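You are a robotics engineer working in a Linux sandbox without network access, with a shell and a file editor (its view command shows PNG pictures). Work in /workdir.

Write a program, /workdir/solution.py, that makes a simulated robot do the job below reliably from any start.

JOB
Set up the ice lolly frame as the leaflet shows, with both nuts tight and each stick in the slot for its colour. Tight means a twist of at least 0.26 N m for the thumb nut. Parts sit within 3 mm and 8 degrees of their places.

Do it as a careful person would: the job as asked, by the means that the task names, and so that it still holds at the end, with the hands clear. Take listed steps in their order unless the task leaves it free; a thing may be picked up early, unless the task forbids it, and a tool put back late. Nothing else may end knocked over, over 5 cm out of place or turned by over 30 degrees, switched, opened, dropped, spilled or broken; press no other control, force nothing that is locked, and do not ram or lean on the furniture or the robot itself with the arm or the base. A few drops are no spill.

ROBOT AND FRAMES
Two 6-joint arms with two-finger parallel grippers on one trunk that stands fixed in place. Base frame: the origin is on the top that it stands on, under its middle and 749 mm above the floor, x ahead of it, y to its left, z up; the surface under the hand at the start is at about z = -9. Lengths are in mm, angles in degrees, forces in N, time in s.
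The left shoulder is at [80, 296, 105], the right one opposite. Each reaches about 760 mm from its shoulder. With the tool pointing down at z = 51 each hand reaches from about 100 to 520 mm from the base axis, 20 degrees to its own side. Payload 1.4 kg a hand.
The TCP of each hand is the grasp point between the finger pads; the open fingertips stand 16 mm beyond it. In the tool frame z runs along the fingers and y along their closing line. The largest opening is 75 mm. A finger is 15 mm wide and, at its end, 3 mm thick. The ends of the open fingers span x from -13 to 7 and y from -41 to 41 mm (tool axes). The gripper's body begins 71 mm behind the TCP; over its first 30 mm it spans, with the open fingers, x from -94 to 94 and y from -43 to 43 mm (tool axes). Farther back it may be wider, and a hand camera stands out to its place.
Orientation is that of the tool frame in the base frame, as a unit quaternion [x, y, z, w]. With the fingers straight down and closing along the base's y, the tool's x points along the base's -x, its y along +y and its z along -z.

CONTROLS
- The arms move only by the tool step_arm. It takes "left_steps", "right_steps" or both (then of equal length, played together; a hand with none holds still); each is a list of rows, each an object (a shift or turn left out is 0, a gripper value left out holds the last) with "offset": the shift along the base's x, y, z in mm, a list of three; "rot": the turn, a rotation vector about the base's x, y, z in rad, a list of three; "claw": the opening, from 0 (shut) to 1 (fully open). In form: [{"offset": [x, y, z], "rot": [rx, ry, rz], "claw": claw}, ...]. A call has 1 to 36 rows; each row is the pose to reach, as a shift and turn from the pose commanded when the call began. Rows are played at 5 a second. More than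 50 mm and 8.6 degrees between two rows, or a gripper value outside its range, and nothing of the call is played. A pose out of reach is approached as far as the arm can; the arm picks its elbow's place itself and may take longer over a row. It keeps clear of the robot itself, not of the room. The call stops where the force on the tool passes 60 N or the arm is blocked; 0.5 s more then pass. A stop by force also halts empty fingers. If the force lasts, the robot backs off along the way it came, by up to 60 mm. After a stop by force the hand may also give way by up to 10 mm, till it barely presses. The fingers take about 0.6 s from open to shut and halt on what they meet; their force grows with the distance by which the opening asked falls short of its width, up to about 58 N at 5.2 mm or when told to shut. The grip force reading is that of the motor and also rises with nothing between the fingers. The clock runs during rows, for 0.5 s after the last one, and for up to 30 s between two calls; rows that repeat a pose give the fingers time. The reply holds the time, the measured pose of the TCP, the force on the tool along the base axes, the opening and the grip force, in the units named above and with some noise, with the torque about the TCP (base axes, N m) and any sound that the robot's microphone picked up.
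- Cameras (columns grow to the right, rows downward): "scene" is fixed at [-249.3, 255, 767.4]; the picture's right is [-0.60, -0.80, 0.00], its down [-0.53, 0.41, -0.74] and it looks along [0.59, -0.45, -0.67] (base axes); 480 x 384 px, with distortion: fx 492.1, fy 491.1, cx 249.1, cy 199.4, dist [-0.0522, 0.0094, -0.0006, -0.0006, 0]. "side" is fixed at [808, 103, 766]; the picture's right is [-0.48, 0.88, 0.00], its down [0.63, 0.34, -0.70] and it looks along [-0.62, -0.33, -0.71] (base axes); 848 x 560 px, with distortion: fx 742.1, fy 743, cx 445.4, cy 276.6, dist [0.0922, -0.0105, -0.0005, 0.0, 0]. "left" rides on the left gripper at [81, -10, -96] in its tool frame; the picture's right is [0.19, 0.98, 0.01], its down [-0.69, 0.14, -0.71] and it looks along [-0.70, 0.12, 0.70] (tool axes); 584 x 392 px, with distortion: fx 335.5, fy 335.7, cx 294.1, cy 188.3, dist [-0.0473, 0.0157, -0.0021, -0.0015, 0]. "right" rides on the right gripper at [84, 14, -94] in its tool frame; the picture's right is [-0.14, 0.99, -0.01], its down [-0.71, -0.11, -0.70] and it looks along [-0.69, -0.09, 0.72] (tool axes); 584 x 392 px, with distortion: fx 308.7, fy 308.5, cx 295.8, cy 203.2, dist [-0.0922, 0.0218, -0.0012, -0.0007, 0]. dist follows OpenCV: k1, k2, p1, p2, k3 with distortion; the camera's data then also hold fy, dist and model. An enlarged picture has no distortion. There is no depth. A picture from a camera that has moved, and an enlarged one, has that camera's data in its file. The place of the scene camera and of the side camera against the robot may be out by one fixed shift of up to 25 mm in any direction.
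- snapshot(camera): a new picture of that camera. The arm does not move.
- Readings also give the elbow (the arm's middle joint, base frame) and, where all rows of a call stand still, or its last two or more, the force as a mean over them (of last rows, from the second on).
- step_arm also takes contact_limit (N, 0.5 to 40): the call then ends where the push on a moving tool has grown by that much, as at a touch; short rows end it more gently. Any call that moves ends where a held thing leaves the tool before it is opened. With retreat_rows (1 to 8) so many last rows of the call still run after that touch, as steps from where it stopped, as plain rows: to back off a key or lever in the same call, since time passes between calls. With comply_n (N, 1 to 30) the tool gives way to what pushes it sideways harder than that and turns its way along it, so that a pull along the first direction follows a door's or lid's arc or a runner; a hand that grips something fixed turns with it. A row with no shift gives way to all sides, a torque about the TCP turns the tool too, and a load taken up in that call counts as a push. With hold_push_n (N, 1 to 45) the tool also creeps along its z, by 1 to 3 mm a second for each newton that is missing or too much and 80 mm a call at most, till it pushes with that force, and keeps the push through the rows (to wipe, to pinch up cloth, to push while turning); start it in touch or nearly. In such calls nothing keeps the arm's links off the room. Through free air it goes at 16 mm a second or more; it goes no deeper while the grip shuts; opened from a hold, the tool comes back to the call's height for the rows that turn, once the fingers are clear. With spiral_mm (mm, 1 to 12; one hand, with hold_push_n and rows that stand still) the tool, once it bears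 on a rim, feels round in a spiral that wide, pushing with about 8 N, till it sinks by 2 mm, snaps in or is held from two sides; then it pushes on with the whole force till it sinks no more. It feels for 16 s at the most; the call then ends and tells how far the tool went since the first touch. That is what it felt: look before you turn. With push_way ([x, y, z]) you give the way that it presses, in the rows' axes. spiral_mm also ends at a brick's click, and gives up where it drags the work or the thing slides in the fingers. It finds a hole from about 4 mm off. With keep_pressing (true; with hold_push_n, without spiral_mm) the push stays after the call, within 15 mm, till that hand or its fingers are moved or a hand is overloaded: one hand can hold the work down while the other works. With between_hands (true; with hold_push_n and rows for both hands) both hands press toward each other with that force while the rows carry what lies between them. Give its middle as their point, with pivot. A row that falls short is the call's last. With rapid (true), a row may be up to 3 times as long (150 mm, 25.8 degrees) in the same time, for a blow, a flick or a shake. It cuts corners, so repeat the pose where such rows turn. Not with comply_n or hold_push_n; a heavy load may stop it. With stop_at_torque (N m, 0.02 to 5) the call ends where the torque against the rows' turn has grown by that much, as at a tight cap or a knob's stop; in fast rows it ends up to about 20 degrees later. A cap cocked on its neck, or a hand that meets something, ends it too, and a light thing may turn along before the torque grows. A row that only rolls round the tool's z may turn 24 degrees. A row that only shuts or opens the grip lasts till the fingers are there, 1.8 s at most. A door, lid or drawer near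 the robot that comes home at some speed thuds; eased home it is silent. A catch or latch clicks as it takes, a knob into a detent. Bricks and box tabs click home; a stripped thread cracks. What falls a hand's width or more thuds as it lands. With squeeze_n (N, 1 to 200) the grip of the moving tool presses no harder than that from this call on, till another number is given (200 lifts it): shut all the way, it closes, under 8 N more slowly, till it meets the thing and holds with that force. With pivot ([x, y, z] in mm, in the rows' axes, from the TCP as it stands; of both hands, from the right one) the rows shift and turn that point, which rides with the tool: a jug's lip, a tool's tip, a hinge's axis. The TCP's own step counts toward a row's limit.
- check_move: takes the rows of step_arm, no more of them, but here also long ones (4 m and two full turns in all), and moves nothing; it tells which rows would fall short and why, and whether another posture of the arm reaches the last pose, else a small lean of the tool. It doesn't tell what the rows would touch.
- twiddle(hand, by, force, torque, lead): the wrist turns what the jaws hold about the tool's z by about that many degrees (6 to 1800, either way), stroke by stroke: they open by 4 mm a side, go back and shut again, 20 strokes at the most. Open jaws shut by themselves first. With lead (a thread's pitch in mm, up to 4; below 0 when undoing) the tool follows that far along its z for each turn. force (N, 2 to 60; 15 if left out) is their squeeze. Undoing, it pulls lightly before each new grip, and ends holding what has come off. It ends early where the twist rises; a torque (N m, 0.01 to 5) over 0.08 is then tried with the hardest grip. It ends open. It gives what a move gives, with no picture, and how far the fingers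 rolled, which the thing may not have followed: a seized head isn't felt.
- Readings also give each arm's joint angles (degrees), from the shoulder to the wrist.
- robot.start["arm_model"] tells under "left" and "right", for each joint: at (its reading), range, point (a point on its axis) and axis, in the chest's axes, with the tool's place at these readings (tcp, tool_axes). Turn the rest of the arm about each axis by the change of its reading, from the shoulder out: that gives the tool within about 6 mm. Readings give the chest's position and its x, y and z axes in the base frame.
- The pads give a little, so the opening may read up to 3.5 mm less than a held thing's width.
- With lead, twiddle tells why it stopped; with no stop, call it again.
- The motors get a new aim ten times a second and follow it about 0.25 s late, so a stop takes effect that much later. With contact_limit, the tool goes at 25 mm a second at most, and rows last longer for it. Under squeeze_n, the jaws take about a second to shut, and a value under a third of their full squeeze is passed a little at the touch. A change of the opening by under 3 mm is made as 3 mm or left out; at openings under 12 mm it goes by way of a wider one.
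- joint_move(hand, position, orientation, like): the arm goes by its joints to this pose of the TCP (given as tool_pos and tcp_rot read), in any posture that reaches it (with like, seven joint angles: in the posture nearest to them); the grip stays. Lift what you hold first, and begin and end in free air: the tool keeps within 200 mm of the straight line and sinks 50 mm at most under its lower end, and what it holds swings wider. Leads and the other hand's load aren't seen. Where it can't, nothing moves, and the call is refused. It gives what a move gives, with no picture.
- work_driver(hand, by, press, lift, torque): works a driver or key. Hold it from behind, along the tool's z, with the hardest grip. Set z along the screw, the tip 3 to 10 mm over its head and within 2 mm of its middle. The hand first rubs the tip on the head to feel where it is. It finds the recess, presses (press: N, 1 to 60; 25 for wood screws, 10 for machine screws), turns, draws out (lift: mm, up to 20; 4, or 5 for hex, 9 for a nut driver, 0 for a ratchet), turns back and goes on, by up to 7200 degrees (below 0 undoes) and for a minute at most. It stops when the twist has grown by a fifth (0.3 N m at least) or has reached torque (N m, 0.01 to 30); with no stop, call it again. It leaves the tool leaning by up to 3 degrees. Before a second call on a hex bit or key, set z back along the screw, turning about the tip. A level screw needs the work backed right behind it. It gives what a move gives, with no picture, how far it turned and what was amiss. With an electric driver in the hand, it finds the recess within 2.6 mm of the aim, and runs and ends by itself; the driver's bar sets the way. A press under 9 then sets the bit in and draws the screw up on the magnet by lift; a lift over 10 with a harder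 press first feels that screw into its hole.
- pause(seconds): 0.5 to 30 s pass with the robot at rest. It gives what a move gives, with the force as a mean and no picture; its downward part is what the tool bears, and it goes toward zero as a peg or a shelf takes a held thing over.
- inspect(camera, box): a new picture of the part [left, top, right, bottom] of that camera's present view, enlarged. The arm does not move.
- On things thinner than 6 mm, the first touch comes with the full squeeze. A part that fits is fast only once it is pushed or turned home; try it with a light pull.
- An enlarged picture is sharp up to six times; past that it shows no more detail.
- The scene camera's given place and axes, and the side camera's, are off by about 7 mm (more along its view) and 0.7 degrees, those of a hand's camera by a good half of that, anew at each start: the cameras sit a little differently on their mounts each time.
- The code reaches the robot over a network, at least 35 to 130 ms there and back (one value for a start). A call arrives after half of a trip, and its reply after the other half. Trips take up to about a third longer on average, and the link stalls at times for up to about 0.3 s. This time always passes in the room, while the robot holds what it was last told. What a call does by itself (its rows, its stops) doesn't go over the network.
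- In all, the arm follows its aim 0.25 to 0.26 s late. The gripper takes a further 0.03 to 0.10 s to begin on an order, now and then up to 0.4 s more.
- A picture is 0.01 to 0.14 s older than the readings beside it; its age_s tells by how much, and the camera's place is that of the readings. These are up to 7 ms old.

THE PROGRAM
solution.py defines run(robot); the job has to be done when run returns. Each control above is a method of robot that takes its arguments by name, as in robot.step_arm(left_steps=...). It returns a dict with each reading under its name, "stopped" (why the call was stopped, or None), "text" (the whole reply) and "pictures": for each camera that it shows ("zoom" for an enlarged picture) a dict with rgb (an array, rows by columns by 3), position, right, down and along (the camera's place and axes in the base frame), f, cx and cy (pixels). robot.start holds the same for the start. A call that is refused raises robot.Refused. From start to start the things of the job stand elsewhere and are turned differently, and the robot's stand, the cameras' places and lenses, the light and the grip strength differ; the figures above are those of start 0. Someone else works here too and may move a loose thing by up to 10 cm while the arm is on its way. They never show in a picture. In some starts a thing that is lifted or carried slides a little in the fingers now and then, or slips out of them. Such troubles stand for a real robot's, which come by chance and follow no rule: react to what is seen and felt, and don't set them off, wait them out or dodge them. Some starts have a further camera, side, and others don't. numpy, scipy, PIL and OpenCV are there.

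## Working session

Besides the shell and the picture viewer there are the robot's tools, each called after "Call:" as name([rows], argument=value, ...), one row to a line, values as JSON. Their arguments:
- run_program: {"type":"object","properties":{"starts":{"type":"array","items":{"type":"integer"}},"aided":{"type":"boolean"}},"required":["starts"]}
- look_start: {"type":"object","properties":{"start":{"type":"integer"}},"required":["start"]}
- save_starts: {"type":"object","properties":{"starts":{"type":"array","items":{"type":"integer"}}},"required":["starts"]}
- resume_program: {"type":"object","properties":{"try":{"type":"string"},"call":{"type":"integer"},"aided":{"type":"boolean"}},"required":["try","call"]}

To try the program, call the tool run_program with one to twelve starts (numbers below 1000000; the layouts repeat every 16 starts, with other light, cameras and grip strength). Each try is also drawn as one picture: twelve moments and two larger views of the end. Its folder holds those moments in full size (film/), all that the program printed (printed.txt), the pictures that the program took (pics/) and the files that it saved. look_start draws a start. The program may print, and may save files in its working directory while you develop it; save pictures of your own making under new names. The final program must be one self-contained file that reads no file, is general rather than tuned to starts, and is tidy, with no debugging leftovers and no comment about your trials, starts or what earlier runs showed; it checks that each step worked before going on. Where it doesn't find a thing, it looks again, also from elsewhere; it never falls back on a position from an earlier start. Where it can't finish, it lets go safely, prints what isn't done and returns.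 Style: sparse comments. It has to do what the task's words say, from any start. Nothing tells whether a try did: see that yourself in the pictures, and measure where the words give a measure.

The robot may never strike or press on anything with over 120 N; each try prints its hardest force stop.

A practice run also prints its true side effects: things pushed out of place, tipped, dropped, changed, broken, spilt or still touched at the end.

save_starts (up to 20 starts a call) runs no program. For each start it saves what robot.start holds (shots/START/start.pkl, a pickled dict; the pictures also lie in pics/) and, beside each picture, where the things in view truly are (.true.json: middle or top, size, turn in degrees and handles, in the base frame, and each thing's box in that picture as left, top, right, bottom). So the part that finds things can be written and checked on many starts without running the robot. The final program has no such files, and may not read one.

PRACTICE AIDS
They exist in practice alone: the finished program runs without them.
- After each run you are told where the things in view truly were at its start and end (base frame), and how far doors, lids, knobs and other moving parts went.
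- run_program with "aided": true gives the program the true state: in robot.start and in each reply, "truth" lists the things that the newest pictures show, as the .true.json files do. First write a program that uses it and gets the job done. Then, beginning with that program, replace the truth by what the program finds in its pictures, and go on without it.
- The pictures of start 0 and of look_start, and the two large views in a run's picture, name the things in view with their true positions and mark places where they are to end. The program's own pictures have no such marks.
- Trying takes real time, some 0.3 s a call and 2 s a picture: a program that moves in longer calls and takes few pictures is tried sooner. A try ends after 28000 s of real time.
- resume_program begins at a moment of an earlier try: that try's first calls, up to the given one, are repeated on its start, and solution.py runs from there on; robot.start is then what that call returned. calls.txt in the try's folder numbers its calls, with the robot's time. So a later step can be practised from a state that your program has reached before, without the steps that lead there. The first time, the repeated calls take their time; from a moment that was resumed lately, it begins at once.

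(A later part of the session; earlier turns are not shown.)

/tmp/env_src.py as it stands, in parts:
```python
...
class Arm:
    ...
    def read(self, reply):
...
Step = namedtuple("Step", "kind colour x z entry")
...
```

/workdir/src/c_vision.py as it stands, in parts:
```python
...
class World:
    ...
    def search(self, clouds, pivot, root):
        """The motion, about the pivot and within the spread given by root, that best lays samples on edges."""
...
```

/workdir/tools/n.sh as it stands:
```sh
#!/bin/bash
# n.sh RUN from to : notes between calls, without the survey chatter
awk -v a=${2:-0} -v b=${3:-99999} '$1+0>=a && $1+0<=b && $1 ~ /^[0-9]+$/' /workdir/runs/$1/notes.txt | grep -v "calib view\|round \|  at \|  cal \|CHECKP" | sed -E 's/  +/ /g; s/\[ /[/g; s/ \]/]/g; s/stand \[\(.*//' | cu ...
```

```bash
cd /workdir && cat > tools/sticks.py <<'EOF'
import glob,re,sys
for b in sys.argv[1:]:
  for f in sorted(glob.glob(f'/workdir/runs/{b}_*/notes.txt')):
    out=f.split('/')[-2][9:]+': '; s=open(f).read()
    for part in s.split("STEP Step(kind='stick'")[1:]:
        t=re.search(r'tilt (\S+)',part); n=part.count('attempt '); sl=part.count('SLID')
        m=re.search(r'seated (\S+) \[([^\]]*)\]',part); T=re.findall(r'TRUE \w+ stick \[.*?\] (\S+) tilt (\S+) .*stand \[\(\[.*?\], (\S+?)\)',part)
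        out+=' | t%d a%d s%d q%s y%s %s'%(float(t[1]) if t else -1,n,sl,m[1][1:] if m else '-',round(float(m[2].split()[5])) if m else '-','T%d/%s'%((float(T[-1][0])-float(T[-1][2])+90)%180-90,T[-1][1]) if T else '')
    print(out)
EOF
python3 tools/sticks.py 023 027
```

```text
15:  | t30 a1 s0 q.97 y0 T0/0 | t30 a1 s0 q.97 y0 T0/0 | t30 a1 s0 q.97 y0 T0/0 | t30 a1 s0 q.97 y0 T0/0 | t30 a1 s0 q.97 y0 T0/0 | t30 a1 s0 q.98 y0 T0/0
3:  | t20 a1 s0 q.95 y1 T0/0 | t30 a1 s0 q.95 y-1 T-1/0 | t30 a2 s0 q.95 y-2 T-2/0 | t30 a1 s0 q.94 y2 T1/0 | t30 a1 s0 q.96 y0 T0/0 | t30 a1 s1 q.97 y3 T0/0
33:  | t30 a1 s0 q.96 y0 T0/0 | t20 a1 s2 q.91 y0 T0/0 | t20 a7 s2 q.96 y0 T0/0 | t20 a1 s2 q.95 y-4 T-4/0 | t20 a1 s2 q.93 y0 T0/0 | t20 a1 s1 q.96 y0 T0/0
34:  | t30 a3 s0 q.96 y-1 T-1/0 | t20 a1 s0 q.95 y0 T0/0 | t20 a1 s0 q.96 y0 T0/0 | t20 a1 s0 q.96 y0 T-1/0 | t20 a1 s1 q.94 y0 T-1/0 | t20 a3 s0 q.96 y0 T0/0
54:  | t20 a1 s1 q.95 y0 T0/0 | t20 a1 s0 q.97 y0 T0/0 | t20 a1 s0 q.96 y1 T0/0 | t20 a1 s1 q.96 y0 T0/0 | t20 a1 s1 q.96 y0 T0/0 | t20 a1 s1 q.95 y0 T0/0
57: 
61: 
62: 
100:  | t30 a1 s0 q.97 y0 T0/0 | t20 a1 s1 q.95 y0 T0/0 | t30 a1 s0 q.97 y1 T1/0 | t30 a3 s1 q.97 y0 T0/0 | t20 a1 s2 q.96 y1 T1/0 | t20 a1 s0 q.97 y0 T1/0
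101:  | t20 a1 s1 q.97 y0 T0/0 | t30 a1 s1 q.97 y2 T2/0 | t20 a1 s0 q.96 y0 T0/0 | t20 a1 s0 q.96 y0 T0/0 | t20 a1 s0 q.96 y0 T0/0 | t20 a1 s0 q.96 y0 T1/0
102:  | t20 a1 s1 q.93 y0 T0/0 | t20 a1 s1 q.95 y0 T0/0 | t20 a4 s2 q.95 y0 T0/0 | t20 a7 s5 q.94 y0 T0/0 | t20 a1 s2 q.94 y0 T0/0 | t20 a1 s1 q.94 y-4 T-1/0
103:  | t30 a3 s0 q.97 y0 T0/0 | t20 a6 s2 q.97 y0 T0/0 | t20 a1 s0 q.97 y0 T0/0 | t20 a1 s0 q.97 y0 T0/0 | t20 a6 s2 q.97 y0 T0/0 | t20 a3 s2 q.98 y0 T0/0
104:  | t30 a1 s1 q.98 y0 T1/0 | t20 a1 s2 q.94 y-1 T1/0 | t20 a1 s0 q.95 y1 T2/0 | t20 a1 s1 q.93 y1 T2/0 | t20 a1 s1 q.93 y-2 T0/0 | t20 a1 s2 q.94 y-4 T1/0
106: 
107:  | t20 a1 s0 q.97 y0 T0/0 | t20 a1 s0 q.95 y0 T0/0 | t20 a3 s1 q.96 y1 T0/0 | t20 a1 s0 q.96 y0 T0/0 | t20 a1 s0 q.95 y0 T0/0 | t10 a1 s0 q.95 y0 T0/0
110:  | t30 a1 s1 q.96 y6 T6/0 | t20 a1 s1 q.94 y1 T1/0 | t20 a1 s1 q.92 y-1 T1/0 | t20 a3 s3 q.97 y0 T0/0 | t20 a1 s0 q.95 y0 T0/0 | t20 a1 s1 q.96 y-4 T-4/0
34:  | t30 a1 s0 q.97 y0 T0/0 | t20 a1 s0 q.94 y1 T0/0 | t20 a1 s0 q.96 y0 T0/0 | t20 a1 s0 q.96 y0 T0/0 | t20 a1 s0 q.94 y0 T0/0 | t20 a1 s1 q.95 y0 T0/0
57:  | t20 a1 s0 q.96 y0 T1/0 | t20 a1 s1 q.97 y0 T1/0 | t20 a1 s0 q.96 y0 T1/0 | t20 a1 s0 q.96 y0 T1/0 | t20 a1 s1 q.96 y1 T1/0 | t20 a1 s1 q.97 y0 T1/0
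```

```bash
cd /workdir && a=$(grep "STEP Step(kind='stick'" runs/027_start110/notes.txt | head -2 | cut -d' ' -f1 | tr '\n' ' '); tools/n.sh 027_start110 $a 150; a=$(grep "STEP Step(kind='stick'" runs/027_start103/notes.txt | sed -n '2,3p' | cut -d' ' -f1 | tr '\n' ' '); tools/n.sh 027_start103 $a 150
```

```text
542 measured 0.59 [0.64 -0.04 -0. 0. 0.01 -0.48] [0.04 0.03 0.01 0.01 0.01 0.01]
542 STEP Step(kind='stick', colour='green', x=np.float64(-105.0), z=39, entry=101) [0.0, 0.49, 0.0, 0.46]
542 pick green stick right [287.59 -440.71 6.15 0.95 1.18 90.5] tilt 30.00
544 sight green stick 0.86 [0.12 -0.67 -0.02 -1.41 0.56 -3.21]
546 sight green stick 0.84 [0.48 -0.14 -0.04 0.04 0.05 -1.19]
548 sight green stick 0.84 [-1.51 0.42 -0.05 0.29 0.74 1.67]
549 settle 1 [-0.53 -0.33 -0.18 -0.54 -0.35 -0.16]
550 shut 13.60 [-0.36 -0.03 0.71 -0.05 -0.11 -0.17] [0.33 0.02 0.02 0. -0.04 0.03]
552 hold green stick 13.60 [0.79 0.77 0.73] [1.82 0.16 -0.36 0.47 -0.06 -0.27] 
554 hold green stick 13.60 [0.81 0.82 0.79] [2.58 0.34 -0.68 0.26 1.33 0.19] SLID
555 stand 0.92 [0.52 0.52 0.18 -0. 0.01 0.01] [0.09 0.29 0.31 0.02 0.02 0.02]
556 attempt 0
558 hold green stick 13.60 [0.86 0.84 0.82] [0.01 0.03 -0.46 0.07 0.03 0.13] 
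560 settle 1 [0.38 -0.55 -0.37 0.38 -0.55 -0.37]
562 hold green stick 13.60 [0.9 0.87 0.85] [0.37 -0.05 -0.22 -0.02 -0.01 0.21] 
562 entered [0.16 -0.1 -11.65 0.16 -0.1 -11.65] [2.2 0.6 0.7 -0.02 0. 0.04]
563 down [-0.38 -0.91 -0.04 0.12 0.18 0.16] [0.9 1.4 1.5 -0.03 0. 0.02]
566 seated 0.96 [0.28 0.22 -1.12 -0.08 0.44 5.63]
566 TRUE green stick [315.0, -114.0, 87.0] -85.00 tilt 0 [36.0, 139.0] off [-2.3 -2.6 -3.3] 
566 STEP Step(kind='stick', colour='yellow', x=np.float64(-63.0), z=39, entry=101) [0.0, 0.52, 0.0, 0.53]
566 pick yellow stick right [392.31 -441.28 6.15 1.17 0.45 90.34] tilt 20.00
606 seated 0.97 [1.39 -0.4 -0.62 -0.27 0.04 -0.03]
606 TRUE red stick [351.0, -97.0, 88.0] -87.00 tilt 0 [35.0, 141.0] off [5. 6.4 -5.6] 
606 STEP Step(kind='stick', colour='green', x=np.float64(-63.0), z=39, entry=101) [0.0, 0.53, 0.0, 0.52]
606 pick green stick right [325.38 -428.94 6.36 -0.55 0.08 97.42] tilt 20.00
608 sight green stick 0.96 [1.64 -0.74 -0.03 -0.27 -0.48 -0.97]
610 sight green stick 0.94 [-0.75 1.13 -0.03 0.42 0.37 -0.14]
612 sight green stick 0.90 [0.07 -0.51 0.01 0.3 0.15 -0.62]
612 settle 0 [-0.36 -0.33 -0.7 -0.39 -0.17 -0.67]
613 shut 14.10 [-0.33 0.14 -0.03 -0.38 -0.21 -0.42] [-0.09 0.07 -0.07 0.04 -0.03 0.01]
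615 hold green stick 14.10 [0.88 0.83 0.81] [0.16 0.68 -0.13 0.29 -0.02 0.22] 
617 hold green stick 14.10 [0.86 0.88 0.85] [1.53 0.21 0.12 -0.46 -3.67 -0.2] SLID
618 stand 0 [0. -1.07 0.03 0. 0. 0.] [2. 0.29 0.4 0.02 0.02 0.02]
619 attempt 0
621 hold green stick 14.10 [0.88 0.85 0.83] [0.85 0.44 0.22 -0.31 0.02 -0.09] 
622 settle 0 [-0.18 0.06 -0.04 -0.18 0.06 -0.04]
623 stopped right stopped in row 6 (right hand): the force on the tool changed by as much as was asked; the commanded pose now lies on the row's line,
624 hold green stick 14.10 [0.84 0.81 0.79] [0.25 0.05 0.27 -0.21 0.04 0.09] 
624 entered [-0. 0.07 -0.1 -0. 0.07 -0.1] [-1.5 -0.3 2.7 -0.03 0.06 0.]
624 attempt 1
626 hold green stick 14.10 [0.87 0.84 0.83] [-0.19 0.12 -0.18 -0.12 0.01 -0.04] 
627 settle 0 [0.61 -0.48 0.92 0.61 -0.48 0.92]
628 stopped right stopped in row 6 (right hand): the force on the tool changed by as much as was asked; the commanded pose now lies on the row's line,
629 hold green stick 14.10 [0.85 0.85 0.84] [-0.2 0.25 0.65 -0.09 0.06 0.19] 
629 entered [0.37 1.18 0.08 0.37 1.18 0.08] [-2.9 -1.2 -0.9 0.01 -0.01 -0.01]
629 attempt 2
631 hold green stick 14.10 [0.86 0.88 0.86] [-2.1 0.08 -0.48 -0.2 -1.98 -0.02] SLID
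633 settle 1 [-0.43 -0.5 -0.65 -0.43 -0.5 -0.65]
634 stopped right stopped in row 6 (right hand): the force on the tool changed by as much as was asked; the commanded pose now lies on the row's line,
635 hold green stick 14.10 [0.87 0.84 0.82] [-0.01 0.14 -0.03 0. 0. 0.24] 
635 entered [0.19 0.85 -1.01 0.19 0.85 -1.01] [-2.8 -0.5 -1.6 -0.02 0.01 -0.02]
635 attempt 3
637 hold green stick 14.10 [0.89 0.86 0.85] [-0.19 -0.01 0.03 -0.01 0.02 0.34] 
638 settle 0 [-0.51 0.31 0.84 -0.51 0.31 0.84]
639 stopped right stopped in row 7 (right hand): the force on the tool changed by as much as was asked; the commanded pose now lies on the row's line,
640 hold green stick 14.10 [0.88 0.87 0.84] [0.25 0.13 0.22 0.06 0.02 0.3] 
640 entered [-0.67 -0.45 -0.94 -0.67 -0.45 -0.94] [-2.1 -1.3 -0.5 -0.01 0.07 0.01]
640 attempt 4
642 hold green stick 14.10 [0.87 0.85 0.84] [-0.24 0.05 -0.12 0.03 0.01 0.34] 
644 settle 1 [-0.11 -0.85 0.79 -0.11 -0.85 0.79]
645 stopped right stopped in row 7 (right hand): the force on the tool changed by as much as was asked; the commanded pose now lies on the row's line,
646 hold green stick 14.10 [0.89 0.86 0.85] [0.36 0.43 0.25 -0.03 0.03 0.29] 
646 entered [0.9 -0.71 -1.11 0.9 -0.71 -1.11] [-2.5 -0.3 -2.1 0.03 -0.02 -0.02]
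646 attempt 5
648 hold green stick 14.10 [0.88 0.85 0.83] [0.09 -0.19 -0.11 -0.07 0. 0.07] 
649 settle 0 [-0.44 -0.14 -1.62 -0.44 -0.14 -1.62]
651 hold green stick 14.10 [0.89 0.87 0.85] [-0.01 0.18 -0.05 0.01 -0.01 0.32] 
651 entered [-0.29 -1.27 -12.27 -0.29 -1.27 -12.27] [2.5 1.5 1.8 -0.04 -0.01 0.02]
652 down [-1.38 4.03 -0.29 0.99 0.56 0.21] [3.9 3.1 2.2 0. 0.1 0.06]
655 seated 0.97 [1.53 -0.76 -0.31 -0.38 -0.07 -0.31]
655 TRUE green stick [353.0, -142.0, 88.0] -87.00 tilt 0 [35.0, 141.0] off [4.9 6.2 -5.9] 
655 STEP Step(kind='stick', colour='yellow', x=np.float64(-21.0), z=39, entry=101) [0.0, 0.52, 0.0, 0.54]
655 pick yellow stick right [432.61 -416.65 6.35 -0.01 -0.32 98.1] tilt 20.00
```

```bash
cd /workdir; ls; wc -l src/*.py
```

```text
build.py
exp
pics
runs
shots
solution.py
src
start0
tools
   273 src/a_geom.py
   199 src/b_arm.py
   407 src/c_vision.py
   134 src/d_motion.py
   276 src/e_survey.py
   439 src/f_hand.py
   218 src/g_job.py
  1946 total
```

```bash
cd /workdir; cat src/g_job.py
```

```text
# ---------------------------------------------------------------- the job

# A part, its seat on the stand, and the height at which it enters that seat.
Step = namedtuple("Step", "kind colour x z entry")
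Turn = namedtuple("Turn", "side torque ease")
# Torques in N m as read, with the wrist's own friction. The nut that gets down first tips the cover over the outer
# mould, so it is eased again and the two are tightened by turns.
TURNS = [Turn("right", 0.19, 135), Turn("left", 0.4, 0), Turn("right", 0.52, 0), Turn("left", 0.52, 0)]
ATTEMPTS = 8
# Merits of a way to take a part, below which it is worth sliding it or laying it down elsewhere first.
HANDY, AWKWARD = 0.2, 0.05


def steps(colours):
    return [Step("rack", None, 0, RACK_Z, POST_TOP),
            *[Step("mould", None, x, MOULD_Z, RACK_Z + 10) for x in PLACES[::-1]],
            Step("cover", None, 0, COVER_Z, POST_TOP),
            *[Step("nut", None, x, NUT_Z, POST_TOP) for x in (-POST_X, POST_X)],
            *TURNS,
            *[Step("stick", colour, x, STICK_Z, COVER_TOP) for colour, x in zip(colours, PLACES)]]


class Job:
    def __init__(self, robot):
        self.world, self.arms = World(), [Arm(robot, side) for side in ("left", "right")]
        self.mover = Mover(self.world, self.arms)
        self.survey, self.handler = Survey(self.world, self.mover), Handler(self.world, self.mover)
        self.arm, self.bench, self.missing, self.todo = self.arms[0], None, None, steps([None] * 6)
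        DEBUG.update(world=self.world, arms=self.arms, mover=self.mover, job=self)  #D

    def prepare(self):
        if restore():  #D
            return  #D
        for arm in self.arms:
            self.mover.draw_back(arm)
        for tries_left in (2, 1, 0):
            try:
                self.arm = self.survey.explore()
                report()  #D
                self.bench = self.world.all("rack")[0].pose
                self.todo = steps(self.survey.read_leaflet(self.arm))
                return
            except Trouble:
                note("TROUBLE", sys.exc_info()[1])  #D
                if not tries_left:
                    raise
                self.survey.forget()

    def use(self, arm):
        self.mover.make_way(arm)
        self.arm = arm
        if not arm.calibrated:
            self.survey.calibrate(arm)

    def favour(self, arm):
        return 1 if arm is self.arm else 0.15

    def seat(self, step):
        return frame(np.multiply((step.x, 0, step.z), self.world.scale))

    def benches(self, thing):
        """Free poses in which a part can be laid where the rack lay at first."""
        rests = self.world.rests(thing.kind)
        ways = [rests[0]] if thing.kind != "stick" else []
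        if thing.kind in ("mould", "stick"):
            ways += list(spin(np.arange(0, 360, 45)) @ rests[thing.kind == "mould"])
        poses = np.array([self.bench @ frame((x, 0, 0)) @ way for x in (0, -110, 110) for way in ways])
        return poses[self.mover.gaps(carry(poses, self.mover.skin(thing)), 0, [thing]) > 5]

    def fetch(self, step, target, rise):
        """Takes up the handiest loose part for a step, by way of the table if no single grasp will do."""
        handler = self.handler
        loose = [t for t in self.world.all(step.kind) if not t.base and t.colour == step.colour]
        for tries_left in (2, 1, 0):
            options = []
            for thing, arm in product(loose, self.arms):
                merit, *way = handler.plan(arm, thing, thing.pose, target, rise)
                options.append((merit * self.favour(arm) * (1.2 - norm(thing.pose[:3, 3] - arm.points[0]) / 1500), arm, thing, *way))
            note("STEP", step, [round(float(o[0]), 2) for o in options])  #D
            merit, arm, thing, grasp, placing = max(options, key=first)
            if tries_left and merit < HANDY and step.kind in PLATES and self.drag(thing, target, rise, 1.5 * merit):
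                continue
            if not (tries_left and merit < AWKWARD and any(self.relay(t, target, rise, 2 * merit) for t in loose)):
                break
        if not merit:
            raise Hopeless(f"the {thing} cannot be taken up where it lies")
        self.use(arm)
        if step.kind in PLATES:
            handler.sight_posts(arm, up(rise) @ placing)
        handler.pick(arm, thing, grasp)

    def drag(self, thing, target, rise, least):
        """Slides a plate to where it is handier, if there is such a place."""
        handler = self.handler
        for arm in sorted(self.arms, key=self.favour, reverse=True):
            merit, *way = max((handler.plan_drag(arm, thing, *pinch, target, rise) for pinch in handler.pinches(thing)), key=first)
            if merit * self.favour(arm) > least:
                note("NUDGE", merit, untwist(inv(thing.pose) @ way[2]), way[0][:3, 3], way[1])  #D
                self.use(arm)
                handler.drag(arm, thing, *way)
                return True
        return False

    def relay(self, thing, target, rise, least):
        """Lays a part down where it is handier, if there is a way."""
        handler, options = self.handler, [(least, None, None, None)]
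        benches = [(0.01 + max(handler.plan(arm, thing, pose, target, rise)[0] * self.favour(arm) for arm in self.arms), pose)
                   for pose in self.benches(thing)]
        for (onward, pose), arm in product(sorted(benches, key=first, reverse=True), self.arms):
            if min(onward, self.favour(arm)) > max(options, key=first)[0]:
                merit, grasp, _ = handler.plan(arm, thing, thing.pose, pose, 45)
                options.append((min(onward, self.favour(arm)) * min(2 * merit, 1), arm, grasp, pose))
        merit, arm, grasp, pose = max(options, key=first)
        if arm:
            note("RELAY", merit, untwist(pose))  #D
            self.use(arm)
            handler.pick(arm, thing, grasp)
            handler.set_down(arm, [pose])
        return bool(arm)

    def install(self, step):
        handler, stand = self.handler, self.world.all("stand")[0]
        seat, entry = self.seat(step), (step.entry - step.z) * self.world.scale
        if not self.arm.held:
            self.fetch(step, stand.pose @ seat, entry + 10)
        arm, thing = self.arm, self.arm.held
        seat = handler.present(arm, seat, entry)
        handler.insert(arm, seat, entry)
        if step.kind == "nut":
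            handler.start_thread(arm)
        handler.let_go(arm, stand)
        if not self.survey.is_seated([arm.look(self.world.corners(thing))], thing, seat):
            raise Lost(thing)

    def turn(self, step):
        nut = (min if step.side == "left" else max)(self.world.all("nut"), key=lambda t: t.seat[0, 3])
        self.use(max(self.arms, key=lambda arm: self.handler.stroke(arm, nut)[0] ** 2 * self.favour(arm)))
        self.handler.screw(self.arm, nut, step.torque, step.ease)
        if step is TURNS[-1]:
            self.survey.measure_stand(self.arm)

    def withdraw(self):
        arm = self.arm
        if not arm.held and arm.squeezing:
            arm.jaws(arm.width + 13)
        height = min(arm.pose[2, 3] + (75 if arm.held else 45), 190)
        self.handler.lift(arm, max(height - arm.pose[2, 3], 1))
        if (rest := height - arm.pose[2, 3]) > 10:
            arm.run(arm.sweep(arm.aim, arm.aim - (0, rest / 6, 0, 0, 0, 0), 8))

    def put_back(self, arm):
        source, benches = arm.held.source, self.benches(arm.held)
        self.handler.set_down(arm, [source, *benches] if lean(source) < 3 else [*benches, source])

    def recover(self, step, attempt):
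        """Backs away and finds out how things stand; tells whether the step is done after all."""
        arm, stand = self.arm, self.world.all("stand")[0]
        self.withdraw()
        if arm.held and (self.missing is arm.held or attempt % (2 if arm.held.kind in PLATES else 3) == 0):
            self.missing = arm.held
            self.put_back(arm)
        handled = arm.gripped is not None
        if handled or self.missing is stand:
            self.survey.measure_stand(arm)
        thing, done = self.missing, False
        if thing and thing is not stand:
            if handled:
                last, thing.pose = thing.pose, stand.pose @ self.seat(step)
                if not (done := self.survey.is_seated(self.survey.close_views(arm, thing, 2), thing, self.seat(step))):
                    thing.pose = last
            if not done:
                self.survey.find_again(arm, thing)
        self.missing = None
        return done

    def do(self, step):
        checkpoint()  #D
        self.arm.gripped = None
        for attempt in range(ATTEMPTS):
            try:
                if attempt and self.recover(step, attempt):
                    return
                return self.turn(step) if step in TURNS else self.install(step)
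            except Trouble as trouble:
                note("TROUBLE", type(trouble).__name__, trouble)  #D
                if isinstance(trouble, Lost):
                    self.missing = trouble.thing
                if isinstance(trouble, Hopeless) or attempt == ATTEMPTS - 1:
                    raise

    def leave(self):
        """Lays down what is held and takes the hands clear."""
        for arm in self.arms:
            try:
                if arm is self.arm and self.todo and arm.calibrated:
                    self.withdraw()
                if arm.held:
                    self.put_back(arm)
                self.mover.park(arm)
            except Trouble as trouble:
                print(f"The {arm.side} arm is not parked: {trouble}.")


def run(robot):
    job = Job(robot)
    try:
        job.prepare()
        while job.todo:
            job.do(job.todo[0])
            job.todo.pop(0)
        print("The frame is set up.")
    except (Trouble, robot.Refused) as trouble:
        note(traceback.format_exc())  #D
        left = Counter("tightening of the nuts" if step in TURNS else step.kind for step in job.todo if step not in TURNS[:-1])
        print(f"Stopped: {trouble}. Not done: {', '.join(f'{name} ({count})' for name, count in left.items())}.")
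    job.leave()
```

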